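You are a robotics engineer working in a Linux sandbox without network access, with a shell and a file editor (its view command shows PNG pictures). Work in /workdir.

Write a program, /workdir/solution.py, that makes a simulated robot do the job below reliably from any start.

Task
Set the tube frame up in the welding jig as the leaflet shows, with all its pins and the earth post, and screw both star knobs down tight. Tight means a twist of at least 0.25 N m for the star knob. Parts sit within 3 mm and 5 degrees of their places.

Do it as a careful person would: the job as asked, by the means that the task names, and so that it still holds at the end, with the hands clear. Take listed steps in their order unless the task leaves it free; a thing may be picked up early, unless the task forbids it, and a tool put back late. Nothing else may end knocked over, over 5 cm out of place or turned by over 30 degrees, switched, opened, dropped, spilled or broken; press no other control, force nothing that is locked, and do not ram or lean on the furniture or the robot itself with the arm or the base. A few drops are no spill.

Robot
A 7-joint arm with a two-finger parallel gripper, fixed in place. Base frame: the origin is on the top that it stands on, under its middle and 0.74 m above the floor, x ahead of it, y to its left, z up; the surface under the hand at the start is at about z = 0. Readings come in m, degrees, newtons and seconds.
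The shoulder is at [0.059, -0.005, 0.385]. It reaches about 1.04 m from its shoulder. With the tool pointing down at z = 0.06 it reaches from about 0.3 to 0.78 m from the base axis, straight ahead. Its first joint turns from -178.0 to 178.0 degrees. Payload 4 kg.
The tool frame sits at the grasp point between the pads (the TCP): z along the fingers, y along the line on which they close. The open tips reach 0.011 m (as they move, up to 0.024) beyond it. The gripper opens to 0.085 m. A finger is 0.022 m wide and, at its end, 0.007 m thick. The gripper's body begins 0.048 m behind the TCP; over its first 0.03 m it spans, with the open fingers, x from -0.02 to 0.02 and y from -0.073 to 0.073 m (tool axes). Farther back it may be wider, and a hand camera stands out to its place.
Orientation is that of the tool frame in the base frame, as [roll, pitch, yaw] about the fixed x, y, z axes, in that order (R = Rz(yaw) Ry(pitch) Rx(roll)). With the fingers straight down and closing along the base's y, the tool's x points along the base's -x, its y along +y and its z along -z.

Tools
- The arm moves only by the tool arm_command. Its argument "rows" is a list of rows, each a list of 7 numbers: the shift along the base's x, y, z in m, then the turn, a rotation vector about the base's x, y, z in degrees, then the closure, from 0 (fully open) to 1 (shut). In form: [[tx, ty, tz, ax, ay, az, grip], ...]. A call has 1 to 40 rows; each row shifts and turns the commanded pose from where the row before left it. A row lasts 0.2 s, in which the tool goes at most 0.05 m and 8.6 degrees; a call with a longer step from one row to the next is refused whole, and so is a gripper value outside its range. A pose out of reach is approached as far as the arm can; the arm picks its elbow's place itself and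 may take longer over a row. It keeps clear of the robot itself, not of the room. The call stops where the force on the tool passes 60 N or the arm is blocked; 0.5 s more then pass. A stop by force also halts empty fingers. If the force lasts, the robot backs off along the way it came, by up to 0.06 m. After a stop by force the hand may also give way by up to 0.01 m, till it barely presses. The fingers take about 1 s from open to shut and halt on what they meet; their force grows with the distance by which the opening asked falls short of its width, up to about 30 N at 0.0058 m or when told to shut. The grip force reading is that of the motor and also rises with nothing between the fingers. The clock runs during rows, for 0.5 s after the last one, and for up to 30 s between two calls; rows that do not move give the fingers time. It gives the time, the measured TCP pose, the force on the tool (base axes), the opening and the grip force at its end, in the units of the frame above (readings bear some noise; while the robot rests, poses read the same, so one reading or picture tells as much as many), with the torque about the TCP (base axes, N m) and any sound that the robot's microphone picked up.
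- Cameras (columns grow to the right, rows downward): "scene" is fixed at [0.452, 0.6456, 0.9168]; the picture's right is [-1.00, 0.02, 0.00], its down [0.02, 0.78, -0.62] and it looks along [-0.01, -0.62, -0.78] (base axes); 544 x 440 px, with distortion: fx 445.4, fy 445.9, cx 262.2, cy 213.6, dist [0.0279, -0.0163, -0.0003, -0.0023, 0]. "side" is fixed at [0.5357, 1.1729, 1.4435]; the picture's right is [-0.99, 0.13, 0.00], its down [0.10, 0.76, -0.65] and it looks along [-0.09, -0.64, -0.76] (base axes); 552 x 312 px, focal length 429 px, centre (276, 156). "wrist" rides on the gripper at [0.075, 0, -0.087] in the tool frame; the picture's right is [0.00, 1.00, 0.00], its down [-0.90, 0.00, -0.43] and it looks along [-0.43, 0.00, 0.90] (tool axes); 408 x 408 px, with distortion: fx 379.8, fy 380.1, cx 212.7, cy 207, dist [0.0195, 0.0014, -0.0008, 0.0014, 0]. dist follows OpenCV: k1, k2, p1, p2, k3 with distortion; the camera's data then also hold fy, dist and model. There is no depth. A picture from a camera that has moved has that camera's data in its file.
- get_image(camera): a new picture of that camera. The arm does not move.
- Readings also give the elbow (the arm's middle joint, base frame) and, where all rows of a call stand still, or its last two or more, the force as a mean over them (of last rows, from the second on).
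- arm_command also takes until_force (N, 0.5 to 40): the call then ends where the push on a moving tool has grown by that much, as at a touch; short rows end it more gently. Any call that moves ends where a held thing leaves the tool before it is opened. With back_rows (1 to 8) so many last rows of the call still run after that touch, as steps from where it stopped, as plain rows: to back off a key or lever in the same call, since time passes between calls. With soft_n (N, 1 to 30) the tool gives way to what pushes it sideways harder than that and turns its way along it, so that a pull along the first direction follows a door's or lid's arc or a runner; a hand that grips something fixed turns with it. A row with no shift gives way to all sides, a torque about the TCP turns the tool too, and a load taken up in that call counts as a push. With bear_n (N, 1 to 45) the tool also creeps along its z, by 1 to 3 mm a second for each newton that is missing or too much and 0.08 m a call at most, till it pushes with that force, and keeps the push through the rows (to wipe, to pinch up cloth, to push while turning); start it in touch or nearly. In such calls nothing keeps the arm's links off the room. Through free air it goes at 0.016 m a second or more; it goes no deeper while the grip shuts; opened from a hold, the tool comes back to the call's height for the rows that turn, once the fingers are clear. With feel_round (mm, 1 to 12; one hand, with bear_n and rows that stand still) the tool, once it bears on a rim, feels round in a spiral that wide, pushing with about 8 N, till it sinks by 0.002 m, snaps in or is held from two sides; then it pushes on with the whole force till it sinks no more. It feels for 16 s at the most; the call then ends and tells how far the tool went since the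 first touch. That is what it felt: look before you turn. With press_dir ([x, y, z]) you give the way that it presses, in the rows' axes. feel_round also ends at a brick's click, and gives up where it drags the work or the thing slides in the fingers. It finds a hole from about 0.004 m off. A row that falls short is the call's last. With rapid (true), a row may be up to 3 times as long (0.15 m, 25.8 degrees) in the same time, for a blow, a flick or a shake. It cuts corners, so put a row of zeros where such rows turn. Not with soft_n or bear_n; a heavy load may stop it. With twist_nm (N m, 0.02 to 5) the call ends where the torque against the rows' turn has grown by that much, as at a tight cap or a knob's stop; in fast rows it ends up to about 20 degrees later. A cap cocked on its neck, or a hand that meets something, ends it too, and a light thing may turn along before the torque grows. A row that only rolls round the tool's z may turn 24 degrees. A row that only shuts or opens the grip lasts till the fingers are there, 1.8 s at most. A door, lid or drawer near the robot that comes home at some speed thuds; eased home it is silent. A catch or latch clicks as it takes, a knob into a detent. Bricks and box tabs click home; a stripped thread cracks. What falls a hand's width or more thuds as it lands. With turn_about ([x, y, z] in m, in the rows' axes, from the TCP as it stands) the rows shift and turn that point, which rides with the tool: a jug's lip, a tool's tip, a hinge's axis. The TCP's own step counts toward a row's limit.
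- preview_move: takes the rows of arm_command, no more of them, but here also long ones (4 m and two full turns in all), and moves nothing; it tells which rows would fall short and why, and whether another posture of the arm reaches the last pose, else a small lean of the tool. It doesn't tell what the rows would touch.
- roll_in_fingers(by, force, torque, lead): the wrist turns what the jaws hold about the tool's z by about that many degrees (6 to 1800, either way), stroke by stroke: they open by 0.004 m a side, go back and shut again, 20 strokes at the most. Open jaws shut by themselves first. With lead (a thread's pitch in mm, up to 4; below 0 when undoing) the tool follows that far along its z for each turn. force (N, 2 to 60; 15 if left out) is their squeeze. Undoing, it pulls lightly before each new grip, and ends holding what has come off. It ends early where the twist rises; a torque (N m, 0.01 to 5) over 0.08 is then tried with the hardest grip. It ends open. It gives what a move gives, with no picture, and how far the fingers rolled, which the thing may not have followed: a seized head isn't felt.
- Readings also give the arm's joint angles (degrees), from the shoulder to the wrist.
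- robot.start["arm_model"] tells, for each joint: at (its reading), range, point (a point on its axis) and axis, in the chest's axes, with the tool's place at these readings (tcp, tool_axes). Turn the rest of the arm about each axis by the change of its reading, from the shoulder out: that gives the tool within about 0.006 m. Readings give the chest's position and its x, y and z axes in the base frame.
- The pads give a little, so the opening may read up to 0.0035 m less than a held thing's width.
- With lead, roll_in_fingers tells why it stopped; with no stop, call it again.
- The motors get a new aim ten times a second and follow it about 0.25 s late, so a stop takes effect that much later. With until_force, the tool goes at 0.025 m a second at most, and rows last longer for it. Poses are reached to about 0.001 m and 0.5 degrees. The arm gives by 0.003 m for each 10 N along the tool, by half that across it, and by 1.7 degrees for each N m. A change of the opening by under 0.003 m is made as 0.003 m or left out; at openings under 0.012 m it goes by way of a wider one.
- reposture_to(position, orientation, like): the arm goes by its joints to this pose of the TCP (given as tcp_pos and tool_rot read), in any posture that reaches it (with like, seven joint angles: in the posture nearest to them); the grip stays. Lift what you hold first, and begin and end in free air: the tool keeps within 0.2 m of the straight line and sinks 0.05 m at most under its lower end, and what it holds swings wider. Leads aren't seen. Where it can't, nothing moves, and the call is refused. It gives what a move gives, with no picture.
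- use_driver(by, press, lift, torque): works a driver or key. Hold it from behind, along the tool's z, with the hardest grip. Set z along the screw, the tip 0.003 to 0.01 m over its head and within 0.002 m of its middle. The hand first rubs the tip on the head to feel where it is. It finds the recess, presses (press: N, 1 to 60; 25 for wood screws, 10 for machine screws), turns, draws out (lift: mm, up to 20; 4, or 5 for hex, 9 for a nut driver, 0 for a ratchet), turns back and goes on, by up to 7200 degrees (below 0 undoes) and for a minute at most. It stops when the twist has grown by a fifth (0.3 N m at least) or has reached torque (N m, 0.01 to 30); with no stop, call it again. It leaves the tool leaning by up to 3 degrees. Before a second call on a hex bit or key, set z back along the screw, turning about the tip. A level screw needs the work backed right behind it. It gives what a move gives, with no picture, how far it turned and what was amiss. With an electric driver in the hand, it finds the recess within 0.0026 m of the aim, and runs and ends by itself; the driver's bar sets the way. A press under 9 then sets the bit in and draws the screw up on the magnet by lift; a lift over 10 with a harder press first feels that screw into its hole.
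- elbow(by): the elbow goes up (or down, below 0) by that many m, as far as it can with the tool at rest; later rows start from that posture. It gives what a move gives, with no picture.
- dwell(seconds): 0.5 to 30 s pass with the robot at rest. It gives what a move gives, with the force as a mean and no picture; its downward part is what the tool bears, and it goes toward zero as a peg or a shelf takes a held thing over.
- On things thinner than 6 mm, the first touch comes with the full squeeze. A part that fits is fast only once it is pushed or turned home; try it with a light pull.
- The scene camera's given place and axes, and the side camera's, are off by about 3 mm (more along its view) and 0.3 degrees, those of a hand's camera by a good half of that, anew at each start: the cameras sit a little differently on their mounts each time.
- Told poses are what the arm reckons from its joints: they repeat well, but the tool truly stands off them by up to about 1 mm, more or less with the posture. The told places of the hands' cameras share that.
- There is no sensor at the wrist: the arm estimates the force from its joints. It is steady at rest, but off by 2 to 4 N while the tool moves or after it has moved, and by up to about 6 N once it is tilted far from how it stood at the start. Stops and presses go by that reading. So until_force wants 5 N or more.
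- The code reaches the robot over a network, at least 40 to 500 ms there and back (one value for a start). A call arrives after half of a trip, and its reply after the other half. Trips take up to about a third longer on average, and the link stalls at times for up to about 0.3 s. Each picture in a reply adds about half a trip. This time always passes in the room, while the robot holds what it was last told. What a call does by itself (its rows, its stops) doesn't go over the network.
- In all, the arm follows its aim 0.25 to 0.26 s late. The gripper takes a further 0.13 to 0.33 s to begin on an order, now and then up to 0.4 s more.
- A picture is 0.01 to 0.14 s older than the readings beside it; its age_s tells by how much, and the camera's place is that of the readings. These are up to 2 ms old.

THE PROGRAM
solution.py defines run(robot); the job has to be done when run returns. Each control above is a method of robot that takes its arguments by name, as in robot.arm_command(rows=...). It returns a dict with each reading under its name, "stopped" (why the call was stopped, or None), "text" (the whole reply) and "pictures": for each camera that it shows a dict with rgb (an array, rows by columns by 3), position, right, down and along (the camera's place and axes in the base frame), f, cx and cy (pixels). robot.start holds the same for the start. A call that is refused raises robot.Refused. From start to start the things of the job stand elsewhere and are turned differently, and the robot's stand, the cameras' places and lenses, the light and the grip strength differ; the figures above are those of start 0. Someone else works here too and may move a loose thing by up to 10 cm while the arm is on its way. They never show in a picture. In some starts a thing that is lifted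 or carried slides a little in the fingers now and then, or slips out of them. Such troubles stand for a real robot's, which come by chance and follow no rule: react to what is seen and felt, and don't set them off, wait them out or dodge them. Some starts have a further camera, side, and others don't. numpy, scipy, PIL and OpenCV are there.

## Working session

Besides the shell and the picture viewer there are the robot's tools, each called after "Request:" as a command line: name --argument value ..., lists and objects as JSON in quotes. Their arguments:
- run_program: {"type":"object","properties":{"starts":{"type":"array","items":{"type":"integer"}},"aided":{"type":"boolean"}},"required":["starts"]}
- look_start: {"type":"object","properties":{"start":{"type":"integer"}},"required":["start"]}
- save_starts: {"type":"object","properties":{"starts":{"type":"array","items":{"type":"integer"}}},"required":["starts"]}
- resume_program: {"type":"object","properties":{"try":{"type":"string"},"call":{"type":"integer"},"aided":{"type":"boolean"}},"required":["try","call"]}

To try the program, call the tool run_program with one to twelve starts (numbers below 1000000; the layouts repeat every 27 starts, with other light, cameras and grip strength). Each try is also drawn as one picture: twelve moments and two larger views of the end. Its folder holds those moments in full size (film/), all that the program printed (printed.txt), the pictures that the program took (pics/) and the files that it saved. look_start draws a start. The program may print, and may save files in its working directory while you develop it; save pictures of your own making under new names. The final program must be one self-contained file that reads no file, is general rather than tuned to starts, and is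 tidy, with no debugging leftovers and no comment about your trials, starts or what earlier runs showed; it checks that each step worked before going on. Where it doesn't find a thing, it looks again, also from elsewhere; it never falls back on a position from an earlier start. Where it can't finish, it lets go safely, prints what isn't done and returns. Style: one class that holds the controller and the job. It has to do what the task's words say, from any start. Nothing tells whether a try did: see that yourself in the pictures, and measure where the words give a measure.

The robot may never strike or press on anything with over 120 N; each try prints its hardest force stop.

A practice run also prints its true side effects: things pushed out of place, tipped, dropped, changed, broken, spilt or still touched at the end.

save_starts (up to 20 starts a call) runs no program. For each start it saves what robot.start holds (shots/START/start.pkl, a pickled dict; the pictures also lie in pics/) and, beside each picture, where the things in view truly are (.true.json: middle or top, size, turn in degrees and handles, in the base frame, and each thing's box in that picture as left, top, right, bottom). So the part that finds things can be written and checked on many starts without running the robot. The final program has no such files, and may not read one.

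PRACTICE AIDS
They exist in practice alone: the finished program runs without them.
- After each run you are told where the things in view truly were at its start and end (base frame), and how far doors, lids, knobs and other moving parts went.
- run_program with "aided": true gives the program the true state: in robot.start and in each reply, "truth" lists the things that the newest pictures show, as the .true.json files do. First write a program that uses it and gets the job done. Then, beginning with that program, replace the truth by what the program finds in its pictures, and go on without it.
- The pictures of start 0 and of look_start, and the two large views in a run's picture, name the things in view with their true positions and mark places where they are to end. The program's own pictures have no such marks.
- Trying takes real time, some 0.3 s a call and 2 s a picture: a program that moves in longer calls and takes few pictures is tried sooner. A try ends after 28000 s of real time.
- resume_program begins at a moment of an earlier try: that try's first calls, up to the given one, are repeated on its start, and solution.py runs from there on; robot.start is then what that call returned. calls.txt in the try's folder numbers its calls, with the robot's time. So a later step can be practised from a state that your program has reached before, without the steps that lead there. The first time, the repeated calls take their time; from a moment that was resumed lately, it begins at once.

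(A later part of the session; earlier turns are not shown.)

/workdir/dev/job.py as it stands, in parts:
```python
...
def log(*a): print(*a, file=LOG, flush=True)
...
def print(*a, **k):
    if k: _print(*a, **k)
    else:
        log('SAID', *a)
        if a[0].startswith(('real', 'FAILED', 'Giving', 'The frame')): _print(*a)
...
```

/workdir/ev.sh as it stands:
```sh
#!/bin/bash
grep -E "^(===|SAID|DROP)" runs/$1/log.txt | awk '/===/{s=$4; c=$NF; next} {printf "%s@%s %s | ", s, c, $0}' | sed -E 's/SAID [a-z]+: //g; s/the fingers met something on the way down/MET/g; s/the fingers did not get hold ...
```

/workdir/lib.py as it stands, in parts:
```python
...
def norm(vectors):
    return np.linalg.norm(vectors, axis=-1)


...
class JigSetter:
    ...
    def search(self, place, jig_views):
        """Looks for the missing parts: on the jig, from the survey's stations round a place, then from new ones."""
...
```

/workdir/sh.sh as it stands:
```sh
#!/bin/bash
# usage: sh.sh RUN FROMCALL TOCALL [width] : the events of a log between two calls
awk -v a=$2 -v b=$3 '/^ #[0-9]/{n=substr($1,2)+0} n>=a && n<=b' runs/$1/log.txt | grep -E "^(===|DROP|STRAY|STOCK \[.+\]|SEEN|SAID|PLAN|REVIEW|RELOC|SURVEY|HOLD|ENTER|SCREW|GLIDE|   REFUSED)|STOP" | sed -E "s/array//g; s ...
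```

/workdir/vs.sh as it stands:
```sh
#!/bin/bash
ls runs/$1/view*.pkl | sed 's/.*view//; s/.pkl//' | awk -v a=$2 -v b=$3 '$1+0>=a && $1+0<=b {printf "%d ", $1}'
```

Request:
run_program --starts '[45,46,47,48,49,50,51,52,53,54,55,56]' --aided true

```text
start 45: the program ran to its end; ended at 1336 s after 547 calls; force stops 0; side effects: none; picture: runs/035_start45/film.png
truly, at the start (base frame, m): short mitred tube middle [0.135, -0.473, 0.013], turned -40.0 degrees; long mitred tube middle [0.167, -0.284, 0.013], turned -51.0 degrees; cross tube middle [0.45, -0.271, 0.013], turned -119.0 degrees; clamp bar middle [0.83, 0.06, 0.006], turned -58.0 degrees; short mitred tube middle [0.042, -0.517, 0.013], turned -48.0 degrees; long mitred tube middle [0.143, -0.355, 0.013], turned -40.0 degrees; cross tube middle [0.334, -0.573, 0.013], turned -3.0 degrees; clamp bar middle [0.596, 0.048, 0.006], turned -44.0 degrees; stop pin middle [0.454, 0.245, 0.02], turned 110.0 degrees; stop pin middle [0.515, 0.378, 0.02], turned 20.0 degrees; stop pin middle [0.644, 0.307, 0.02], turned -74.0 degrees; stop pin middle [0.265, 0.017, 0.02], turned -178.0 degrees; stop pin middle [0.724, -0.135, 0.02], turned 1.0 degrees; stop pin middle [0.457, 0.107, 0.02], turned -19.0 degrees; stop pin middle [0.436, 0.3, 0.02], turned -130.0 degrees; stop pin middle [0.627, -0.116, 0.02], turned -29.0 degrees
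truly, at the end (base frame, m): short mitred tube middle [0.244, -0.209, 0.053], turned -45.0 degrees; long mitred tube middle [0.386, -0.174, 0.053], turned 45.0 degrees; cross tube middle [0.28, -0.174, 0.053], turned -45.0 degrees; clamp bar middle [0.298, -0.156, 0.071], turned 135.0 degrees; short mitred tube middle [0.421, -0.032, 0.053], turned 135.0 degrees; long mitred tube middle [0.279, -0.066, 0.053], turned -135.0 degrees; cross tube middle [0.385, -0.067, 0.053], turned 135.0 degrees; clamp bar middle [0.367, -0.085, 0.071], turned -45.0 degrees; stop pin middle [0.333, -0.262, 0.042], turned 34.0 degrees; stop pin middle [0.403, -0.049, 0.042], turned -40.0 degrees; stop pin middle [0.226, -0.226, 0.042], turned -164.0 degrees; stop pin middle [0.438, -0.014, 0.042], turned -133.0 degrees; stop pin middle [0.474, -0.12, 0.042], turned -29.0 degrees; stop pin middle [0.19, -0.12, 0.042], turned -79.0 degrees; stop pin middle [0.262, -0.191, 0.042], turned 170.0 degrees; stop pin middle [0.332, 0.022, 0.042], turned -13.0 degrees
The frame is set up and clamped.
real 1650 calls 547

start 46: the program ran to its end; ended at 2174 s after 825 calls; force stops 0; side effects: none; picture: runs/035_start46/film.png
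truly, at the start (base frame, m): short mitred tube middle [0.241, -0.215, 0.013], turned 5.0 degrees; long mitred tube middle [0.284, -0.081, 0.013], turned 2.0 degrees; cross tube middle [0.429, -0.298, 0.013], turned 167.0 degrees; clamp bar middle [0.028, 0.442, 0.006], turned -95.0 degrees; short mitred tube middle [0.172, -0.342, 0.013], turned 145.0 degrees; long mitred tube middle [0.44, -0.141, 0.013], turned -2.0 degrees; cross tube middle [0.49, -0.238, 0.013], turned -2.0 degrees; clamp bar middle [0.427, 0.458, 0.006], turned 0.0 degrees; stop pin middle [0.063, 0.266, 0.02], turned 169.0 degrees; stop pin middle [0.145, 0.37, 0.02], turned -154.0 degrees; stop pin middle [0.346, 0.664, 0.02], turned 32.0 degrees; stop pin middle [0.421, 0.295, 0.02], turned -144.0 degrees; stop pin middle [0.258, 0.688, 0.02], turned 31.0 degrees; stop pin middle [0.529, 0.514, 0.02], turned -1.0 degrees; stop pin middle [0.089, 0.523, 0.02], turned -130.0 degrees; stop pin middle [0.581, 0.548, 0.02], turned -89.0 degrees
truly, at the end (base frame, m): short mitred tube middle [0.27, 0.025, 0.053], turned 0.0 degrees; long mitred tube middle [0.346, 0.151, 0.053], turned 90.0 degrees; cross tube middle [0.27, 0.225, 0.053], turned 180.0 degrees; clamp bar middle [0.269, 0.1, 0.071], turned 180.0 degrees; short mitred tube middle [0.27, 0.276, 0.053], turned -180.0 degrees; long mitred tube middle [0.194, 0.151, 0.053], turned -90.0 degrees; cross tube middle [0.269, 0.075, 0.053], turned 0.0 degrees; clamp bar middle [0.269, 0.201, 0.071], turned 0.0 degrees; stop pin middle [0.17, 0.05, 0.042], turned 139.0 degrees; stop pin middle [0.27, 0.3, 0.042], turned -111.0 degrees; stop pin middle [0.27, 0.05, 0.042], turned 122.0 degrees; stop pin middle [0.17, 0.25, 0.042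], turned -69.0 degrees; stop pin middle [0.27, 0.0, 0.042], turned 91.0 degrees; stop pin middle [0.37, 0.25, 0.042], turned 1.0 degrees; stop pin middle [0.37, 0.05, 0.042], turned 140.0 degrees; stop pin middle [0.27, 0.25, 0.042], turned 87.0 degrees
The frame is set up and clamped.
real 2335 calls 825

start 47: the program ran to its end; ended at 1570 s after 619 calls; force stops 0; side effects: none; picture: runs/035_start47/film.png
truly, at the start (base frame, m): short mitred tube middle [0.365, -0.187, 0.013], turned 2.0 degrees; long mitred tube middle [0.376, -0.032, 0.013], turned 8.0 degrees; cross tube middle [0.578, -0.16, 0.013], turned -134.0 degrees; clamp bar middle [0.369, 0.44, 0.006], turned 7.0 degrees; short mitred tube middle [0.213, -0.317, 0.013], turned -59.0 degrees; long mitred tube middle [0.36, -0.118, 0.013], turned 1.0 degrees; cross tube middle [0.523, -0.291, 0.013], turned 109.0 degrees; clamp bar middle [0.443, 0.726, 0.006], turned 178.0 degrees; stop pin middle [0.137, 0.692, 0.02], turned 62.0 degrees; stop pin middle [0.553, 0.517, 0.02], turned -175.0 degrees; stop pin middle [0.111, 0.632, 0.02], turned 124.0 degrees; stop pin middle [0.504, 0.496, 0.02], turned 65.0 degrees; stop pin middle [0.567, 0.599, 0.02], turned 100.0 degrees; stop pin middle [0.21, 0.734, 0.02], turned 103.0 degrees; stop pin middle [0.542, 0.449, 0.02], turned -178.0 degrees; stop pin middle [0.071, 0.421, 0.02], turned -44.0 degrees
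truly, at the end (base frame, m): short mitred tube middle [0.32, 0.075, 0.053], turned 0.0 degrees; long mitred tube middle [0.396, 0.2, 0.053], turned 90.0 degrees; cross tube middle [0.32, 0.125, 0.053], turned -180.0 degrees; clamp bar middle [0.319, 0.15, 0.071], turned 0.0 degrees; short mitred tube middle [0.32, 0.325, 0.053], turned 180.0 degrees; long mitred tube middle [0.244, 0.2, 0.053], turned -90.0 degrees; cross tube middle [0.321, 0.275, 0.053], turned -180.0 degrees; clamp bar middle [0.32, 0.25, 0.071], turned 0.0 degrees; stop pin middle [0.32, 0.1, 0.042], turned 3.0 degrees; stop pin middle [0.42, 0.1, 0.042], turned 153.0 degrees; stop pin middle [0.42, 0.3, 0.042], turned 79.0 degrees; stop pin middle [0.32, 0.35, 0.042], turned 86.0 degrees; stop pin middle [0.32, 0.3, 0.042], turned 145.0 degrees; stop pin middle [0.32, 0.05, 0.042], turned -28.0 degrees; stop pin middle [0.22, 0.3, 0.042], turned -119.0 degrees; stop pin middle [0.22, 0.1, 0.042], turned -31.0 degrees
The frame is set up and clamped.
real 1839 calls 619

start 48: the program ran to its end; ended at 1531 s after 596 calls; force stops 0; side effects: none; picture: runs/035_start48/film.png
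truly, at the start (base frame, m): short mitred tube middle [0.121, -0.377, 0.013], turned -44.0 degrees; long mitred tube middle [0.187, -0.232, 0.013], turned -47.0 degrees; cross tube middle [0.266, -0.597, 0.013], turned -12.0 degrees; clamp bar middle [0.574, 0.041, 0.006], turned -42.0 degrees; short mitred tube middle [0.025, -0.413, 0.013], turned -66.0 degrees; long mitred tube middle [0.097, -0.248, 0.013], turned -49.0 degrees; cross tube middle [0.141, -0.567, 0.013], turned 37.0 degrees; clamp bar middle [0.632, 0.058, 0.006], turned -46.0 degrees; stop pin middle [0.4, 0.19, 0.02], turned 39.0 degrees; stop pin middle [0.535, 0.153, 0.02], turned -58.0 degrees; stop pin middle [0.762, 0.226, 0.02], turned -47.0 degrees; stop pin middle [0.776, -0.043, 0.02], turned 126.0 degrees; stop pin middle [0.586, 0.376, 0.02], turned -174.0 degrees; stop pin middle [0.639, 0.359, 0.02], turned 34.0 degrees; stop pin middle [0.82, 0.232, 0.02], turned 10.0 degrees; stop pin middle [0.346, 0.101, 0.02], turned -32.0 degrees
truly, at the end (base frame, m): short mitred tube middle [0.28, -0.174, 0.053], turned -45.0 degrees; long mitred tube middle [0.421, -0.139, 0.053], turned 45.0 degrees; cross tube middle [0.314, -0.137, 0.053], turned -45.0 degrees; clamp bar middle [0.332, -0.12, 0.071], turned -45.0 degrees; short mitred tube middle [0.456, 0.004, 0.053], turned 135.0 degrees; long mitred tube middle [0.315, -0.03, 0.053], turned -135.0 degrees; cross tube middle [0.421, -0.032, 0.053], turned 135.0 degrees; clamp bar middle [0.403, -0.049, 0.071], turned -45.0 degrees; stop pin middle [0.368, 0.057, 0.042], turned 26.0 degrees; stop pin middle [0.368, -0.227, 0.042], turned -102.0 degrees; stop pin middle [0.51, -0.085, 0.042], turned -78.0 degrees; stop pin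 middle [0.474, 0.021, 0.042], turned -74.0 degrees; stop pin middle [0.297, -0.156, 0.042], turned 141.0 degrees; stop pin middle [0.262, -0.191, 0.042], turned -41.0 degrees; stop pin middle [0.439, -0.014, 0.042], turned -5.0 degrees; stop pin middle [0.226, -0.084, 0.042], turned -15.0 degrees
The frame is set up and clamped.
real 1748 calls 596

start 49: the program ran to its end; ended at 1437 s after 620 calls; force stops 0; side effects: none; picture: runs/035_start49/film.png
truly, at the start (base frame, m): short mitred tube middle [0.364, -0.369, 0.013], turned -165.0 degrees; long mitred tube middle [0.275, -0.084, 0.013], turned -6.0 degrees; cross tube middle [0.471, -0.218, 0.013], turned -110.0 degrees; clamp bar middle [0.376, 0.375, 0.006], turned -7.0 degrees; short mitred tube middle [0.172, -0.276, 0.013], turned 12.0 degrees; long mitred tube middle [0.242, -0.172, 0.013], turned -8.0 degrees; cross tube middle [0.541, -0.229, 0.013], turned -84.0 degrees; clamp bar middle [0.395, 0.436, 0.006], turned -178.0 degrees; stop pin middle [0.109, 0.57, 0.02], turned -138.0 degrees; stop pin middle [0.286, 0.653, 0.02], turned -148.0 degrees; stop pin middle [0.54, 0.589, 0.02], turned -138.0 degrees; stop pin middle [0.206, 0.392, 0.02], turned 93.0 degrees; stop pin middle [0.029, 0.471, 0.02], turned 159.0 degrees; stop pin middle [0.119, 0.255, 0.02], turned -139.0 degrees; stop pin middle [0.176, 0.588, 0.02], turned 113.0 degrees; stop pin middle [0.076, 0.353, 0.02], turned 106.0 degrees
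truly, at the end (base frame, m): short mitred tube middle [0.27, 0.276, 0.053], turned 180.0 degrees; long mitred tube middle [0.346, 0.15, 0.053], turned 90.0 degrees; cross tube middle [0.269, 0.075, 0.053], turned 0.0 degrees; clamp bar middle [0.27, 0.2, 0.071], turned 0.0 degrees; short mitred tube middle [0.27, 0.025, 0.053], turned 0.0 degrees; long mitred tube middle [0.194, 0.15, 0.053], turned -90.0 degrees; cross tube middle [0.27, 0.225, 0.053], turned 0.0 degrees; clamp bar middle [0.269, 0.101, 0.071], turned 180.0 degrees; stop pin middle [0.37, 0.05, 0.042], turned 147.0 degrees; stop pin middle [0.37, 0.25, 0.042], turned -176.0 degrees; stop pin middle [0.27, 0.25, 0.042], turned -138.0 degrees; stop pin middle [0.17, 0.05, 0.042], turned 48.0 degrees; stop pin middle [0.27, 0.0, 0.042], turned 129.0 degrees; stop pin middle [0.27, 0.3, 0.042], turned -94.0 degrees; stop pin middle [0.17, 0.25, 0.042], turned 68.0 degrees; stop pin middle [0.27, 0.05, 0.042], turned 136.0 degrees
The frame is set up and clamped.
real 1765 calls 620

start 50: the program ran to its end; ended at 1476 s after 657 calls; force stops 0; side effects: none; picture: runs/035_start50/film.png
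truly, at the start (base frame, m): short mitred tube middle [0.094, -0.412, 0.013], turned -47.0 degrees; long mitred tube middle [0.15, -0.301, 0.013], turned -44.0 degrees; cross tube middle [-0.011, -0.552, 0.013], turned 17.0 degrees; clamp bar middle [0.529, -0.028, 0.006], turned -53.0 degrees; short mitred tube middle [0.004, -0.385, 0.013], turned -45.0 degrees; long mitred tube middle [0.084, -0.321, 0.013], turned -44.0 degrees; cross tube middle [0.208, -0.548, 0.013], turned -119.0 degrees; clamp bar middle [0.601, 0.038, 0.006], turned -22.0 degrees; stop pin middle [0.775, 0.073, 0.02], turned 136.0 degrees; stop pin middle [0.607, 0.279, 0.02], turned 89.0 degrees; stop pin middle [0.763, -0.127, 0.02], turned 161.0 degrees; stop pin middle [0.419, 0.078, 0.02], turned 9.0 degrees; stop pin middle [0.525, 0.327, 0.02], turned 93.0 degrees; stop pin middle [0.699, -0.079, 0.02], turned 40.0 degrees; stop pin middle [0.443, 0.248, 0.02], turned 160.0 degrees; stop pin middle [0.719, 0.21, 0.02], turned 31.0 degrees
truly, at the end (base frame, m): short mitred tube middle [0.209, -0.173, 0.053], turned -45.0 degrees; long mitred tube middle [0.351, -0.138, 0.053], turned 45.0 degrees; cross tube middle [0.35, -0.031, 0.053], turned -45.0 degrees; clamp bar middle [0.262, -0.12, 0.071], turned -45.0 degrees; short mitred tube middle [0.385, 0.004, 0.053], turned 135.0 degrees; long mitred tube middle [0.244, -0.031, 0.053], turned -135.0 degrees; cross tube middle [0.244, -0.138, 0.053], turned -45.0 degrees; clamp bar middle [0.332, -0.05, 0.071], turned -45.0 degrees; stop pin middle [0.368, -0.014, 0.042], turned 136.0 degrees; stop pin middle [0.191, -0.191, 0.042], turned 0.0 degrees; stop pin middle [0.439, -0.085, 0.042], turned 131.0 degrees; stop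 pin middle [0.155, -0.085, 0.042], turned -80.0 degrees; stop pin middle [0.226, -0.156, 0.042], turned -26.0 degrees; stop pin middle [0.297, -0.226, 0.042], turned -7.0 degrees; stop pin middle [0.297, 0.057, 0.042], turned 146.0 degrees; stop pin middle [0.403, 0.021, 0.042], turned 16.0 degrees
The frame is set up and clamped.
real 1761 calls 657

start 51: the program ran to its end; ended at 1653 s after 772 calls; force stops 0; side effects: none; picture: runs/035_start51/film.png
truly, at the start (base frame, m): short mitred tube middle [0.2, -0.229, 0.013], turned -10.0 degrees; long mitred tube middle [0.314, -0.099, 0.013], turned 1.0 degrees; cross tube middle [0.373, -0.284, 0.013], turned 0.0 degrees; clamp bar middle [0.416, 0.301, 0.006], turned -76.0 degrees; short mitred tube middle [0.2, -0.302, 0.013], turned 8.0 degrees; long mitred tube middle [0.287, -0.167, 0.013], turned -1.0 degrees; cross tube middle [0.549, -0.254, 0.013], turned -122.0 degrees; clamp bar middle [0.387, 0.437, 0.006], turned -168.0 degrees; stop pin middle [0.175, 0.689, 0.02], turned -89.0 degrees; stop pin middle [0.604, 0.513, 0.02], turned 154.0 degrees; stop pin middle [0.592, 0.388, 0.02], turned 168.0 degrees; stop pin middle [0.314, 0.615, 0.02], turned 42.0 degrees; stop pin middle [0.486, 0.528, 0.02], turned -42.0 degrees; stop pin middle [0.517, 0.341, 0.02], turned -60.0 degrees; stop pin middle [0.167, 0.45, 0.02], turned 175.0 degrees; stop pin middle [0.247, 0.344, 0.02], turned -135.0 degrees
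truly, at the end (base frame, m): short mitred tube middle [0.27, 0.025, 0.053], turned 0.0 degrees; long mitred tube middle [0.346, 0.149, 0.053], turned 90.0 degrees; cross tube middle [0.269, 0.075, 0.053], turned 0.0 degrees; clamp bar middle [0.269, 0.2, 0.071], turned -180.0 degrees; short mitred tube middle [0.27, 0.275, 0.053], turned -180.0 degrees; long mitred tube middle [0.194, 0.15, 0.053], turned -90.0 degrees; cross tube middle [0.271, 0.225, 0.053], turned 0.0 degrees; clamp bar middle [0.27, 0.1, 0.071], turned 180.0 degrees; stop pin middle [0.27, 0.0, 0.042], turned -89.0 degrees; stop pin middle [0.27, 0.3, 0.042], turned 22.0 degrees; stop pin middle [0.37, 0.25, 0.042], turned -177.0 degrees; stop pin middle [0.27, 0.25, 0.042], turned 12.0 degrees; stop pin middle [0.27, 0.05, 0.042], turned 32.0 degrees; stop pin middle [0.17, 0.05, 0.042], turned -120.0 degrees; stop pin middle [0.37, 0.05, 0.042], turned 101.0 degrees; stop pin middle [0.17, 0.25, 0.042], turned -134.0 degrees
The frame is set up and clamped.
real 1922 calls 772

start 52: the program ran to its end; ended at 1483 s after 608 calls; force stops 0; side effects: none; picture: runs/035_start52/film.png
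truly, at the start (base frame, m): short mitred tube middle [0.213, -0.261, 0.013], turned -2.0 degrees; long mitred tube middle [0.398, -0.158, 0.013], turned 0.0 degrees; cross tube middle [0.501, -0.386, 0.013], turned 74.0 degrees; clamp bar middle [0.403, 0.342, 0.006], turned 1.0 degrees; short mitred tube middle [0.288, -0.42, 0.013], turned 149.0 degrees; long mitred tube middle [0.387, -0.201, 0.013], turned -1.0 degrees; cross tube middle [0.604, -0.228, 0.013], turned 52.0 degrees; clamp bar middle [0.48, 0.398, 0.006], turned -4.0 degrees; stop pin middle [0.084, 0.507, 0.02], turned 79.0 degrees; stop pin middle [0.281, 0.567, 0.012], turned -174.0 degrees; stop pin middle [0.196, 0.606, 0.02], turned 42.0 degrees; stop pin middle [0.46, 0.599, 0.02], turned 10.0 degrees; stop pin middle [0.482, 0.228, 0.02], turned -45.0 degrees; stop pin middle [0.36, 0.512, 0.026], turned 96.0 degrees; stop pin middle [0.199, 0.451, 0.02], turned -9.0 degrees; stop pin middle [0.15, 0.284, 0.02], turned -113.0 degrees
truly, at the end (base frame, m): short mitred tube middle [0.32, -0.025, 0.053], turned 0.0 degrees; long mitred tube middle [0.396, 0.101, 0.053], turned 90.0 degrees; cross tube middle [0.32, 0.175, 0.053], turned -180.0 degrees; clamp bar middle [0.32, 0.05, 0.071], turned 0.0 degrees; short mitred tube middle [0.32, 0.225, 0.053], turned 180.0 degrees; long mitred tube middle [0.244, 0.099, 0.053], turned -90.0 degrees; cross tube middle [0.32, 0.026, 0.053], turned 180.0 degrees; clamp bar middle [0.319, 0.15, 0.071], turned 0.0 degrees; stop pin middle [0.42, 0.2, 0.042], turned 9.0 degrees; stop pin middle [0.32, 0.25, 0.042], turned -134.0 degrees; stop pin middle [0.32, -0.05, 0.042], turned -93.0 degrees; stop pin middle [0.32, 0.0, 0.042], turned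 -80.0 degrees; stop pin middle [0.22, 0.0, 0.042], turned -90.0 degrees; stop pin middle [0.32, 0.2, 0.042], turned 81.0 degrees; stop pin middle [0.42, 0.001, 0.042], turned -56.0 degrees; stop pin middle [0.22, 0.2, 0.042], turned 171.0 degrees
The frame is set up and clamped.
real 1782 calls 608

start 53: the program ran to its end; ended at 1256 s after 540 calls; force stops 0; side effects: none; picture: runs/035_start53/film.png
truly, at the start (base frame, m): short mitred tube middle [0.325, -0.16, 0.013], turned 0.0 degrees; long mitred tube middle [0.367, -0.035, 0.013], turned 5.0 degrees; cross tube middle [0.43, -0.245, 0.013], turned -27.0 degrees; clamp bar middle [0.419, 0.426, 0.006], turned -6.0 degrees; short mitred tube middle [0.256, -0.305, 0.013], turned 31.0 degrees; long mitred tube middle [0.349, -0.102, 0.013], turned 5.0 degrees; cross tube middle [0.57, -0.085, 0.013], turned 92.0 degrees; clamp bar middle [0.438, 0.499, 0.006], turned 2.0 degrees; stop pin middle [0.297, 0.68, 0.02], turned 4.0 degrees; stop pin middle [0.177, 0.247, 0.02], turned -16.0 degrees; stop pin middle [0.422, 0.703, 0.02], turned 50.0 degrees; stop pin middle [0.286, 0.39, 0.02], turned -159.0 degrees; stop pin middle [0.577, 0.575, 0.02], turned 54.0 degrees; stop pin middle [0.215, 0.689, 0.02], turned 115.0 degrees; stop pin middle [0.476, 0.284, 0.02], turned -172.0 degrees; stop pin middle [0.611, 0.476, 0.02], turned 62.0 degrees
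truly, at the end (base frame, m): short mitred tube middle [0.32, 0.075, 0.053], turned 0.0 degrees; long mitred tube middle [0.396, 0.202, 0.053], turned 90.0 degrees; cross tube middle [0.32, 0.275, 0.053], turned 0.0 degrees; clamp bar middle [0.319, 0.15, 0.071], turned 0.0 degrees; short mitred tube middle [0.32, 0.326, 0.053], turned 180.0 degrees; long mitred tube middle [0.244, 0.2, 0.053], turned -90.0 degrees; cross tube middle [0.32, 0.125, 0.053], turned -180.0 degrees; clamp bar middle [0.321, 0.25, 0.071], turned 0.0 degrees; stop pin middle [0.42, 0.1, 0.042], turned -56.0 degrees; stop pin middle [0.22, 0.3, 0.042], turned -121.0 degrees; stop pin middle [0.32, 0.3, 0.042], turned 81.0 degrees; stop pin middle [0.32, 0.1, 0.042], turned 141.0 degrees; stop pin middle [0.32, 0.05, 0.042], turned 99.0 degrees; stop pin middle [0.42, 0.3, 0.042], turned 85.0 degrees; stop pin middle [0.22, 0.1, 0.042], turned 54.0 degrees; stop pin middle [0.32, 0.35, 0.042], turned 152.0 degrees
The frame is set up and clamped.
real 1556 calls 540

start 54: the program ran to its end; ended at 3915 s after 919 calls; force stops 0; side effects: jig knob1 on the floor; picture: runs/035_start54/film.png
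truly, at the start (base frame, m): short mitred tube middle [0.094, -0.335, 0.013], turned -47.0 degrees; long mitred tube middle [0.381, -0.2, 0.013], turned -134.0 degrees; cross tube middle [-0.068, -0.402, 0.013], turned 139.0 degrees; clamp bar middle [0.544, 0.05, 0.006], turned -43.0 degrees; short mitred tube middle [0.072, -0.426, 0.013], turned -41.0 degrees; long mitred tube middle [0.119, -0.248, 0.013], turned -44.0 degrees; cross tube middle [0.255, -0.479, 0.013], turned 47.0 degrees; clamp bar middle [0.777, 0.012, 0.006], turned 131.0 degrees; stop pin middle [0.421, 0.134, 0.02], turned 75.0 degrees; stop pin middle [0.453, 0.229, 0.02], turned 43.0 degrees; stop pin middle [0.533, 0.331, 0.02], turned -121.0 degrees; stop pin middle [0.692, -0.085, 0.02], turned 52.0 degrees; stop pin middle [0.739, -0.122, 0.02], turned 40.0 degrees; stop pin middle [0.541, 0.132, 0.02], turned -27.0 degrees; stop pin middle [0.329, 0.196, 0.02], turned 142.0 degrees; stop pin middle [0.346, 0.3, 0.02], turned 56.0 degrees
truly, at the end (base frame, m): short mitred tube middle [0.244, -0.138, 0.053], turned -45.0 degrees; long mitred tube middle [0.278, 0.004, 0.053], turned -135.0 degrees; cross tube middle [0.385, 0.003, 0.053], turned 135.0 degrees; clamp bar middle [0.368, -0.014, 0.071], turned -45.0 degrees; short mitred tube middle [0.421, 0.039, 0.053], turned 135.0 degrees; long mitred tube middle [0.386, -0.102, 0.053], turned 45.0 degrees; cross tube middle [0.279, -0.102, 0.053], turned 135.0 degrees; clamp bar middle [0.296, -0.084, 0.071], turned -45.0 degrees; stop pin middle [0.332, 0.092, 0.042], turned 48.0 degrees; stop pin middle [0.474, -0.05, 0.042], turned 13.0 degrees; stop pin middle [0.226, -0.156, 0.042], turned 164.0 degrees; stop pin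 middle [0.403, 0.021, 0.042], turned 8.0 degrees; stop pin middle [0.438, 0.056, 0.042], turned -19.0 degrees; stop pin middle [0.333, -0.191, 0.042], turned -63.0 degrees; stop pin middle [0.191, -0.049, 0.042], turned 99.0 degrees; stop pin middle [0.262, -0.12, 0.042], turned 26.0 degrees
CUT at seat 16
real 5303 calls 919

start 55: the program ran to its end; ended at 1743 s after 718 calls; force stops 0; side effects: none; picture: runs/035_start55/film.png
truly, at the start (base frame, m): short mitred tube middle [0.218, -0.34, 0.013], turned -39.0 degrees; long mitred tube middle [0.296, -0.08, 0.013], turned 10.0 degrees; cross tube middle [0.328, -0.319, 0.013], turned -86.0 degrees; clamp bar middle [0.352, 0.367, 0.006], turned 4.0 degrees; short mitred tube middle [0.602, -0.329, 0.013], turned -174.0 degrees; long mitred tube middle [0.325, -0.15, 0.013], turned 0.0 degrees; cross tube middle [0.455, -0.238, 0.013], turned -118.0 degrees; clamp bar middle [0.545, 0.46, 0.006], turned -152.0 degrees; stop pin middle [0.322, 0.425, 0.02], turned 141.0 degrees; stop pin middle [0.226, 0.446, 0.02], turned 3.0 degrees; stop pin middle [0.124, 0.342, 0.02], turned 69.0 degrees; stop pin middle [0.222, 0.397, 0.02], turned -32.0 degrees; stop pin middle [0.272, 0.647, 0.02], turned -95.0 degrees; stop pin middle [0.374, 0.438, 0.02], turned 106.0 degrees; stop pin middle [0.036, 0.523, 0.02], turned -116.0 degrees; stop pin middle [0.412, 0.198, 0.02], turned -52.0 degrees
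truly, at the end (base frame, m): short mitred tube middle [0.27, 0.025, 0.053], turned 0.0 degrees; long mitred tube middle [0.346, 0.152, 0.053], turned 90.0 degrees; cross tube middle [0.27, 0.225, 0.053], turned 0.0 degrees; clamp bar middle [0.27, 0.2, 0.071], turned 0.0 degrees; short mitred tube middle [0.27, 0.276, 0.053], turned 180.0 degrees; long mitred tube middle [0.194, 0.15, 0.053], turned -90.0 degrees; cross tube middle [0.27, 0.075, 0.053], turned 0.0 degrees; clamp bar middle [0.27, 0.1, 0.071], turned -180.0 degrees; stop pin middle [0.37, 0.25, 0.042], turned 124.0 degrees; stop pin middle [0.27, 0.05, 0.042], turned -12.0 degrees; stop pin middle [0.17, 0.05, 0.042], turned -5.0 degrees; stop pin middle [0.37, 0.05, 0.042], turned -92.0 degrees; stop pin middle [0.27, 0.25, 0.042], turned -125.0 degrees; stop pin middle [0.27, 0.0, 0.042], turned 46.0 degrees; stop pin middle [0.27, 0.3, 0.042], turned 23.0 degrees; stop pin middle [0.17, 0.25, 0.042], turned 37.0 degrees
The frame is set up and clamped.
real 1985 calls 718

start 56: the program ran to its end; ended at 1266 s after 535 calls; force stops 0; side effects: none; picture: runs/035_start56/film.png
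truly, at the start (base frame, m): short mitred tube middle [0.328, -0.218, 0.013], turned 2.0 degrees; long mitred tube middle [0.388, -0.082, 0.013], turned -11.0 degrees; cross tube middle [0.56, -0.256, 0.013], turned -73.0 degrees; clamp bar middle [0.408, 0.397, 0.006], turned 33.0 degrees; short mitred tube middle [0.165, -0.253, 0.013], turned 58.0 degrees; long mitred tube middle [0.376, -0.161, 0.013], turned -2.0 degrees; cross tube middle [0.413, -0.334, 0.013], turned -55.0 degrees; clamp bar middle [0.147, 0.416, 0.006], turned 171.0 degrees; stop pin middle [0.575, 0.503, 0.02], turned -92.0 degrees; stop pin middle [0.18, 0.229, 0.02], turned -115.0 degrees; stop pin middle [0.466, 0.639, 0.02], turned -153.0 degrees; stop pin middle [0.337, 0.654, 0.02], turned -65.0 degrees; stop pin middle [0.189, 0.349, 0.02], turned 108.0 degrees; stop pin middle [0.267, 0.339, 0.02], turned 42.0 degrees; stop pin middle [0.271, 0.388, 0.02], turned 114.0 degrees; stop pin middle [0.54, 0.553, 0.02], turned -96.0 degrees
truly, at the end (base frame, m): short mitred tube middle [0.32, 0.024, 0.053], turned 1.0 degrees; long mitred tube middle [0.396, 0.15, 0.053], turned 90.0 degrees; cross tube middle [0.32, 0.075, 0.053], turned 0.0 degrees; clamp bar middle [0.32, 0.1, 0.071], turned 0.0 degrees; short mitred tube middle [0.32, 0.275, 0.053], turned -180.0 degrees; long mitred tube middle [0.244, 0.15, 0.053], turned -90.0 degrees; cross tube middle [0.321, 0.225, 0.053], turned 0.0 degrees; clamp bar middle [0.319, 0.2, 0.071], turned 0.0 degrees; stop pin middle [0.42, 0.051, 0.042], turned -123.0 degrees; stop pin middle [0.32, 0.0, 0.042], turned 65.0 degrees; stop pin middle [0.32, 0.25, 0.042], turned -168.0 degrees; stop pin middle [0.32, 0.05, 0.042],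 turned -94.0 degrees; stop pin middle [0.22, 0.05, 0.042], turned 33.0 degrees; stop pin middle [0.32, 0.3, 0.042], turned -3.0 degrees; stop pin middle [0.22, 0.25, 0.042], turned 125.0 degrees; stop pin middle [0.42, 0.25, 0.042], turned -125.0 degrees
The frame is set up and clamped.
real 1567 calls 535
```

```bash
cd /workdir; for s in 45 46 47 48 49 50 51 52 53 54 55 56; do echo -n "$s: "; ./ev.sh 035_start$s 700; done; ./sh.sh 035_start54 400 620 200 | grep -v -E "^(HOLD|ENTER True)" | tail -40
```

```text
45: 18@512 GONE | 18@526 SAID The frame is set up and clamped,| 18@526 SAID real 1650 calls 547 | 

46: ~ | 5@163 MISS ~ ~ ~ | 18@800 SAID The frame is set up and clamped,| 18@800 SAID real 2335 calls 825 | 

47: 2@83 MISS ~ | 18@597 SAID The frame is set up and clamped,| 18@597 SAID real 1839 calls 619 | 

48: 3@90 MISS | 18@574 SAID The frame is set up and clamped,| 18@574 SAID real 1748 calls 596 | 

49: 18@596 SAID The frame is set up and clamped,| 18@596 SAID real 1765 calls 620 | 

50: 18@633 SAID The frame is set up and clamped,| 18@633 SAID real 1761 calls 657 | 

51: 7@186 MISS ~ | 18@683 GONE ~ ~ ~ | 18@751 SAID The frame is set up and clamped,| 18@751 SAID real 1922 calls 772 | 

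52: 8@239 MET ~ | 18@586 SAID The frame is set up and clamped,| 18@586 SAID real 1782 calls 608 | 

53: 18@500 GONE | 18@519 SAID The frame is set up and clamped,| 18@519 SAID real 1556 calls 540 | 

54: ~ | 13@335 MISS ~ ~ ~ | 16@919 SAID CUT | 16@919 SAID real 5303 calls 919 | 

55: ~ ~ ~ | 18@694 SAID The frame is set up and clamped,| 18@694 SAID real 1985 calls 718 | 

56: 18@513 SAID The frame is set up and clamped,| 18@513 SAID real 1567 calls 535 | 

=== RECOVER seat 16 knob [50. 0.] call 473
STOCK [post upright jig[-486. 69. -9.] roll 0 pitch 0 s1.38 | true off None tilt None]
REVIEW 3.1s missing {knob: 1}
STRAY 0.4s [483, 485] None
STRAY 0.2s [488] None
STRAY 0.2s [490] None
STRAY 0.2s [492] None
STRAY 20.7s [494] knob leaning jig[ 19. -29. 31.] roll 4 pitch -10 s0.53 | true off None tilt None
STRAY 47.1s [494] [496, 498] knob leaning jig[ 9. -44. 37.] roll 9 pitch -8 s0.51 | true off None tilt None
STRAY 19.4s [500] knob lying jig[-8. 51. 23.] roll 14 pitch -0 s0.73 | true off None tilt None
STRAY 44.3s [500] [502, 504] knob lying jig[-12. 51. 17.] roll 12 pitch 0 s0.72 | true off None tilt None
=== ADVANCE seat 16 knob [50. 0.] call 504
PLAN 0.6s (drag, knob, ([-0.02, 0.01, 0. ]))
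RELOC 2.4s True knob lying [367.05 -68.19 56.61] yaw 134.6 like 0.10
REVIEW 1.0s missing {knob: 1}
=== RECOVER seat 16 knob [50. 0.] call 517
REVIEW 1.1s missing {knob: 1}
STRAY 0.4s [526, 528] None
STRAY 21.2s [530] knob leaning jig[ 25. -32. 18.] roll 4 pitch -10 s0.53 | true off None tilt None
STRAY 45.3s [530] [532, 534] knob leaning jig[ 25. -32. 17.] roll -3 pitch -13 s0.49 | true off None tilt None
STRAY 18.5s [536] knob leaning jig[-18. -22. 31.] roll -3 pitch -0 s0.60 | true off None tilt None
STRAY 43.9s [536] [538, 540] knob lying jig[-11. 50. 17.] roll 8 pitch 1 s0.56 | true off None tilt None
STRAY 18.8s [542] knob leaning jig[ 21. -14. 25.] roll 2 pitch 0 s0.63 | true off None tilt None
STRAY 44.6s [542] [544, 546] knob lying jig[20. 50. 17.] roll -1 pitch -0 s0.50 | true off None tilt None
STRAY 19.4s [548] knob lying jig[ 9. -50. 20.] roll 6 pitch -0 s0.72 | true off None tilt None
STRAY 46.6s [548] [550, 552] knob lying jig[ 4. -51. 28.] roll 11 pitch 0 s0.52 | true off None tilt None
STRAY 22.6s [554] knob lying jig[ 3. 45. 42.] roll 10 pitch 7 s0.56 | true off None tilt None
STRAY 49.7s [554] [556, 558] knob lying jig[-11. 49. 19.] roll 5 pitch -9 s0.64 | true off None tilt None
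STRAY 20.9s [561] knob lying jig[ 101. -176. 53.] roll 1 pitch 6 s0.50 | true off None tilt None
STRAY 22.1s [561] [] knob leaning jig[ 92. -187. 71.] roll -28 pitch -36 s0.48 | true off None tilt None
STRAY 17.0s [563] knob leaning jig[-132. 123. 25.] roll -2 pitch -5 s0.45 | true off None tilt None
STRAY 45.2s [563] [565, 567] knob leaning jig[-109. 105. 32.] roll 2 pitch -9 s0.33 | true off None tilt None
STRAY 0.2s [569] None
STRAY 21.3s [572] knob lying jig[ 79. 108. 21.] roll 8 pitch -9 s0.60 | true off None tilt None
STRAY 52.0s [572] [574, 576] knob lying jig[ 38. 125. 19.] roll 2 pitch 3 s0.47 | true off None tilt None
STRAY 0.2s [579] None
STRAY 0.2s [581] None
STRAY 21.0s [585] knob leaning jig[159. -64. 29.] roll 3 pitch 10 s0.39 | true off None tilt None
STRAY 0.2s [587] None
STRAY 0.2s [590] None
```

```bash
cd /workdir; awk '/^ #[0-9]/{n=substr($1,2)+0} n>=445 && n<=474' runs/035_start54/log.txt | grep -v "^      e" | sed -E 's/ +/ /g' | cut -c1-220; ./vs.sh 035_start54 440 490
```

```text
 #445 t1118 repostu {} -> [543.4 49.5 113.9] [-179.9 -0.2 -42.9] F [ 0.8 -1.8 -0.3] gap 36.5 Tz -0.03 q [ 6 46 0 98 0 36 -48] 
 #446 image
RELOC 0.0s True bar upright [543.22 49.73 0.01] yaw -42.6 like 0.71
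 #447 t1120 arm_com {'d': [-0.1, 0.2, -25.0, 0.0, 0.0, 0.0, 0.58]} -> [543. 49.7 89. ] [-179.9 -0.2 -42.4] F [ 0.5 -0.2 0.7] gap 36.5 Tz -0.08 
 #448 t1123 arm_com {'until_force': 8, 'd': [0.0, 0.0, -60.0, 0.0, 0.0, 0.0, 0.58]} -> [542.9 49.6 28.6] [-179.9 -0.2 -42.4] F [-0.4 0.4 2.9] gap 36.5 Tz 0.06 
 #449 t1125 arm_com {'d': [0.0, 0.0, 0.0, 0.0, 0.0, 0.0, 1.0]} -> [542.9 49.6 29. ] [-179.9 -0.2 -42.4] F [0.2 0.5 3. ] gap 28.2 Tz 0.01 
 #450 t1127 arm_com {'d': [0.0, 0.0, 85.0, 0.0, 0.0, 0.0, 1.0]} -> [543.1 49.7 114.2] [-179.9 -0.2 -42.4] F [ 1.4 -0.7 -5.5] gap 28.2 Tz -0.08 
 #451 t1129 repostu {} -> [480.1 1.4 219.9] [-180. 0. -42.9] F [ 0.5 -0.7 -4.1] gap 28.2 Tz 0.00 q [ 1 28 1 107 -1 44 -42] 
 #452 t1131 repostu {} -> [367.2 -14.4 178.7] [-179.8 -0.2 -45.2] F [ 1.6 -0.5 -2.7] gap 28.2 Tz -0.01 q [ -2 24 2 130 -2 26 -41] 
 #453 t1132 arm_com {'d': [0.0, 0.0, -43.0, 0.0, 0.0, 0.0, 1.0]} -> [367.7 -14.3 135.6] [-179.8 -0.2 -45.2] F [ 0.9 -1. -2.3] gap 28.2 Tz 0.04 
 #454 image
HOLD [-0.25 0.1 -0.25 -0. -1.36 0.02] like 0.57
JIG [ 0.07 0.07 0.09 -0. 0. 0.01]
 #455 t1134 arm_com {'d': [0.0, 0.1, -16.3, -1.0, -1.0, 0.0, 1.0]} -> [367.3 -13.9 119.7] [179.8 -1.6 -45.2] F [ 3. -0.9 -2.6] gap 28.2 Tz 0.02 
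 #456 t1137 arm_com {'until_force': 20, 'd': [0.0, 0.0, -27.0, 0.0, 0.0, 0.0, 1.0]} -> [367.8 -13.8 94. ] [179.9 -1.2 -45.2] F [ 1.4 -0.9 0.8] gap 28.2 Tz 0.01 
ENTER True
 #457 t1140 arm_com {'d': [0.0, 0.0, 0.0, 0.0, 0.0, 0.0, 0.58]} -> [367.9 -13.7 94.1] [179.8 -1.3 -45.2] F [ 0.8 0.1 -1. ] gap 35.5 Tz -0.09 
 #458 t1142 arm_com {'d': [0.0, 0.0, 85.0, 0.0, 0.0, 0.0, 0.58]} -> [367.2 -13.9 177.1] [-179.8 -1.6 -45.2] F [ 0.4 0.1 -0.6] gap 35.5 Tz -0.06 
 #459 t1143 arm_com {'d': [0.0, 0.0, 0.0, 0.0, 0.0, 0.0, 0.0]} -> [367.2 -13.9 176.8] [-179.9 -1.6 -45.2] F [ 0.5 -0.1 -0.6] gap 85.1 Tz -0.07 
 #460 t1148 repostu {} -> [402.9 9.6 346. ] [178.4 -3.5 40.7] F [ 0.5 -1.5 0.1] gap 85.1 Tz -0.12 q [ -3 6 -4 112 -1 58 40] 
 #461 image
 #462 t1156 repostu {} -> [ 275.5 -155.8 331.4] [-177.7 1.7 -118.9] F [ 0.6 -0.8 -0.2] gap 85.1 Tz 0.06 q [-37 -2 1 123 -2 56 -79] 
 #463 image
JIG [-0.03 0.15 -0.16 -0.01 -0. 0.01]
JIG [-0.03 0.15 -0.16 -0.01 -0. 0.01]
SEEN True felt bar [-50. 0.] [ 0.4 0.61 -0.21] 0.71 
=== ADVANCE seat 16 knob [50. 0.] call 463
PLAN 0.1s ('knob', 'upright', array([656.07, 339.31, 0.01]), 'seat', 'cost 0.4', 'tilt', 0, 0, 'open 55', 'hand', array([ 0. , -0. , 34.21]), 1)
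 #464 t1159 arm_com {'d': [0.0, 0.0, 0.0, 0.0, 0.0, 0.0, 0.35]} -> [ 275.7 -155.7 331.3] [-177.7 1.7 -118.8] F [ 0.6 -0.8 -0.2] gap 55.0 Tz 0.07 
 #465 t1162 repostu {} -> [577.8 -32.2 287.8] [-179. -0.6 -32.6] F [ 0.6 -1. 2.7] gap 55.0 Tz 0.00 q [ -4 33 1 83 -1 63 -28] 
 #466 t1166 repostu {} -> [656.1 339.2 118.9] [-179.8 0. 53.5] F [ 2. -0.9 -0.2] gap 55.0 Tz 0.00 q [29 69 -2 42 1 70 24] 
 #467 image
RELOC 2.5s True knob upright [656.25 339.77 0.01] yaw -151.9 like 0.56
 #468 t1170 arm_com {'d': [0.2, 0.5, -25.0, 0.0, 0.0, 0.4, 0.35]} -> [656. 340. 94.3] [-179.7 0. 53.9] F [ 0. 0.4 -0.2] gap 55.0 Tz 0.04 
 #469 t1174 arm_com {'until_force': 8, 'd': [0.0, 0.0, -60.0, 0.0, 0.0, 0.0, 0.35]} -> [656.4 339.8 33.8] [-179.7 0. 53.9] F [1.6 0.2 1.1] gap 55.0 Tz 0.04 
 #470 t1176 arm_com {'d': [0.0, 0.0, 0.0, 0.0, 0.0, 0.0, 1.0]} -> [656.4 339.9 34.2] [-179.8 0. 53.9] F [1.7 0.3 1.1] gap 37.8 Tz 0.04 
 #471 t1178 arm_com {'d': [0.0, 0.0, 85.0, 0.0, 0.0, 0.0, 1.0]} -> [656.4 339.7 119.5] [-179.8 0. 53.9] F [ 0.1 -0.7 -0.3] gap 37.8 Tz -0.06 
 #472 t1180 repostu {} -> [664.3 248. 136.1] [-179.6 -0.3 59. ] F [ 1. -4.8 0.3] gap 0.0 Tz -0.07 q [20 62 -4 54 3 64 35] STOP the held thing left the tool; the commanded pose is now the measured one 
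 #473 t1181 arm_com {'d': [0.0, 0.0, 0.0, 0.0, 0.0, 0.0, 1.0]} -> [662. 253. 135.4] [-179.5 -0.4 59. ] F [ 1. -1.8 0.6] gap 0.0 Tz -0.05 {'heard': 'thud, thud'}
SAID knob: it has slipped
=== RECOVER seat 16 knob [50. 0.] call 473
 #474 t1183 arm_com {'d': [0.0, 0.0, 0.0, 0.0, 0.0, 0.0, 0.65]} -> [661.9 253. 135.2] [-179.5 -0.4 59. ] F [ 1. -1.6 0.5] gap 30.1 Tz -0.05 
441 443 446 454 461 463 467 477 479 483 485 488 490 
```

View /workdir/runs/035_start54/film.png

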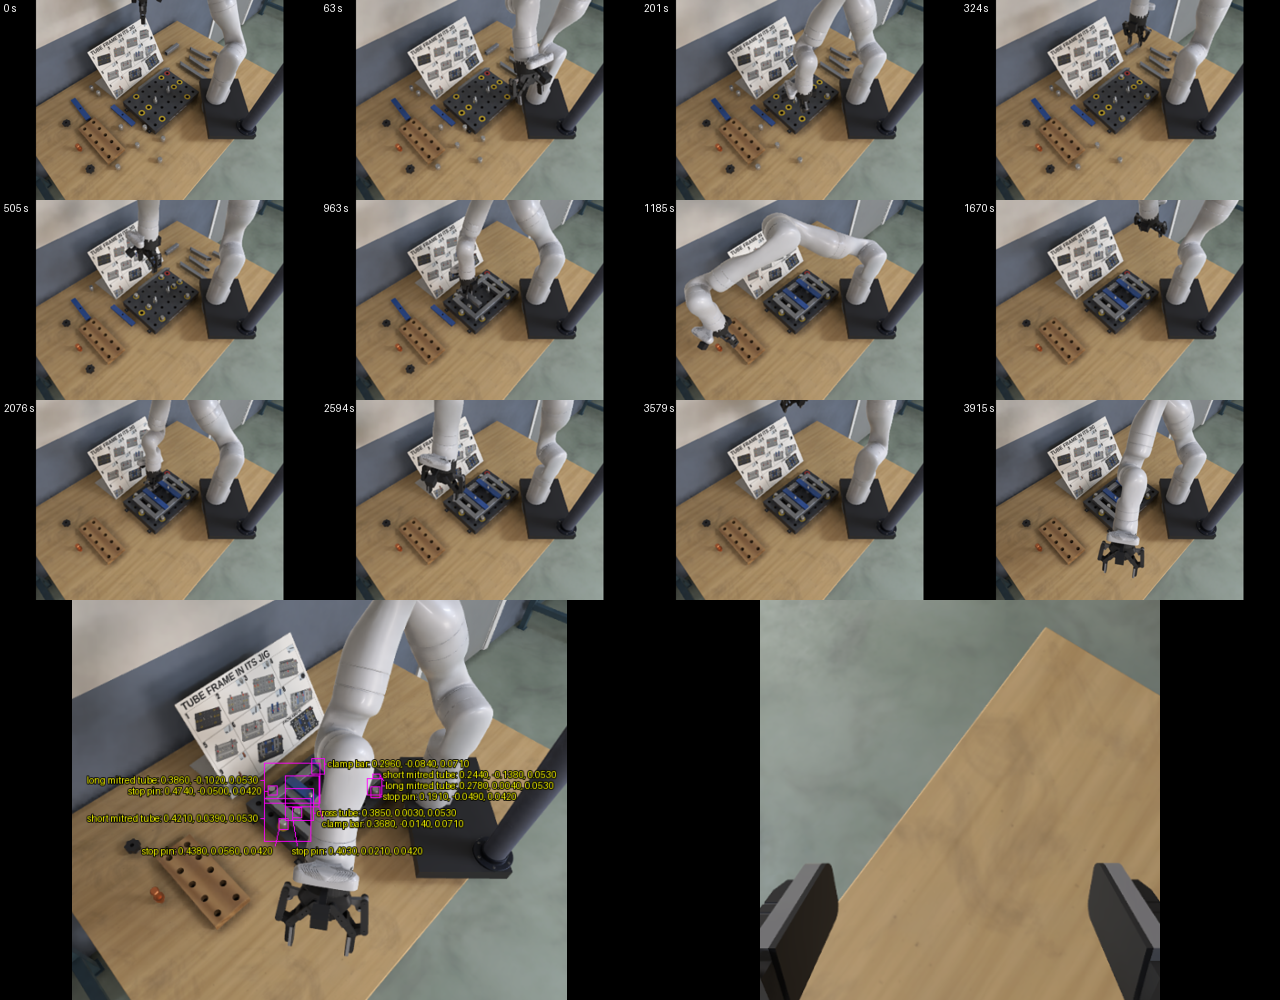

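```bash
cd /workdir; cat > t57.py <<'E'
import re,glob,numpy as np
for f in sorted(glob.glob('runs/02[57]_*/log.txt')+glob.glob('runs/03[25]_*/log.txt')):
    L=[l for l in open(f) if not l.startswith('      e')]; out=[]
    for i,l in enumerate(L):
        if 'the held thing left' in l:
            kind=re.search(r"PLAN \S+ \('(\w+)', '(\w+)'",[x for x in L[:i] if x.startswith('PLAN')][-1])
            p=np.array(re.search(r'-> \[([^\]]*)\]',l).group(1).split(),float)
            k=[n for n in range(i) if '0.0, 0.0, 0.0, 0.0, 0.0, 0.0, 1.0]' in L[n]][-1]
            p0=np.array(re.search(r'-> \[([^\]]*)\]',L[k]).group(1).split(),float)
            nxt=next((x for x in L[i+1:] if x.startswith('PLAN') and kind and kind.group(1) in x),'')
            m=re.search(r"'(\w+)', array\(\[([^\]]*)\]",nxt)
            d=np.linalg.norm(np.array(m.group(2).split(','),float)[:2]-p[:2]) if m else -1
            out.append('%s %s+%d z%.0f d%.0f>%s%.0f'%(kind and kind.group(1),l.split()[2][:3],sum(x.startswith(' #') for x in L[k:i]),p[2],np.linalg.norm((p-p0)[:2]),m and m.group(1)[0],d))
    if out: print(f[5:-8].replace('start',''),' | '.join(out))
E
python3 t57.py
```

```text
025_11 short arm+1 z89 d0>u42 | short arm+1 z118 d1>u26
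025_20 pin rep+2 z160 d148>u353 | pin arm+1 z132 d1>u5 | cross arm+1 z117 d0>u38 | cross rep+2 z181 d3>u128 | knob arm+1 z120 d0>i112 | knob arm+1 z114 d0>i23 | post arm+1 z129 d1>l19
025_22 pin rep+2 z202 d1>l89 | long arm+1 z98 d0>u29 | long arm+1 z90 d0>u18 | short arm+1 z93 d0>u39
025_3 pin arm+1 z130 d0>u471 | pin rep+2 z249 d12>l99 | pin arm+1 z129 d1>l24 | cross rep+2 z137 d217>u9
027_28 pin arm+1 z131 d0>u263
027_30 short arm+1 z116 d0>u141 | knob arm+1 z205 d0>u315
027_31 short arm+24 z95 d54>i14
027_36 pin arm+1 z107 d0>u4 | cross arm+1 z116 d1>u11
027_43 pin arm+1 z114 d0>l8 | pin arm+1 z104 d0>u5
027_44 knob rep+2 z142 d6>u5 | knob arm+1 z169 d1>u1 | knob rep+2 z142 d3>u3 | knob rep+2 z144 d3>u3 | knob arm+1 z172 d1>u1 | knob rep+2 z143 d4>u3 | knob rep+2 z146 d4>u4 | knob arm+1 z168 d1>u1 | knob arm+1 z171 d1>u1 | knob rep+2 z144 d5>u4 | knob rep+2 z144 d3>u2 | knob rep+2 z142 d4>u3 | knob rep+2 z145 d3>u2 | knob arm+1 z172 d1>u1 | knob arm+1 z176 d0>u1 | knob rep+2 z145 d6>u5 | knob arm+1 z170 d1>u1 | knob rep+2 z143 d3>u3 | knob arm+1 z173 d1>u1 | knob arm+1 z170 d0>u1 | knob rep+2 z146 d3>u2 | knob arm+1 z172 d0>u1 | knob arm+1 z173 d0>None-1
032_28 long arm+1 z95 d0>u22 | long arm+1 z102 d0>u23
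032_35 short arm+1 z144 d1>l86
032_38 pin arm+1 z130 d1>u38 | pin arm+4 z78 d461>u15
032_43 pin arm+1 z124 d1>u3 | pin arm+3 z70 d135>l419 | long arm+1 z87 d1>u1 | long arm+1 z104 d0>u8 | long arm+3 z75 d300>u6 | long arm+15 z75 d3>l44
035_46 pin rep+2 z221 d321>u457 | long arm+1 z91 d0>u22 | post rep+3 z144 d569>l25 | post rep+4 z112 d37>l178
035_47 cross rep+2 z117 d72>u25
035_51 cross arm+1 z116 d1>u29 | post arm+4 z86 d152>u4 | post arm+1 z118 d1>u3
035_52 cross rep+3 z232 d89>u34
035_54 pin arm+1 z107 d0>u5 | cross rep+2 z134 d253>u36 | bar arm+1 z90 d0>u4 | knob rep+2 z136 d92>k709
035_55 pin arm+1 z121 d0>l3 | long arm+1 z101 d1>u3 | knob arm+1 z93 d0>u10
```

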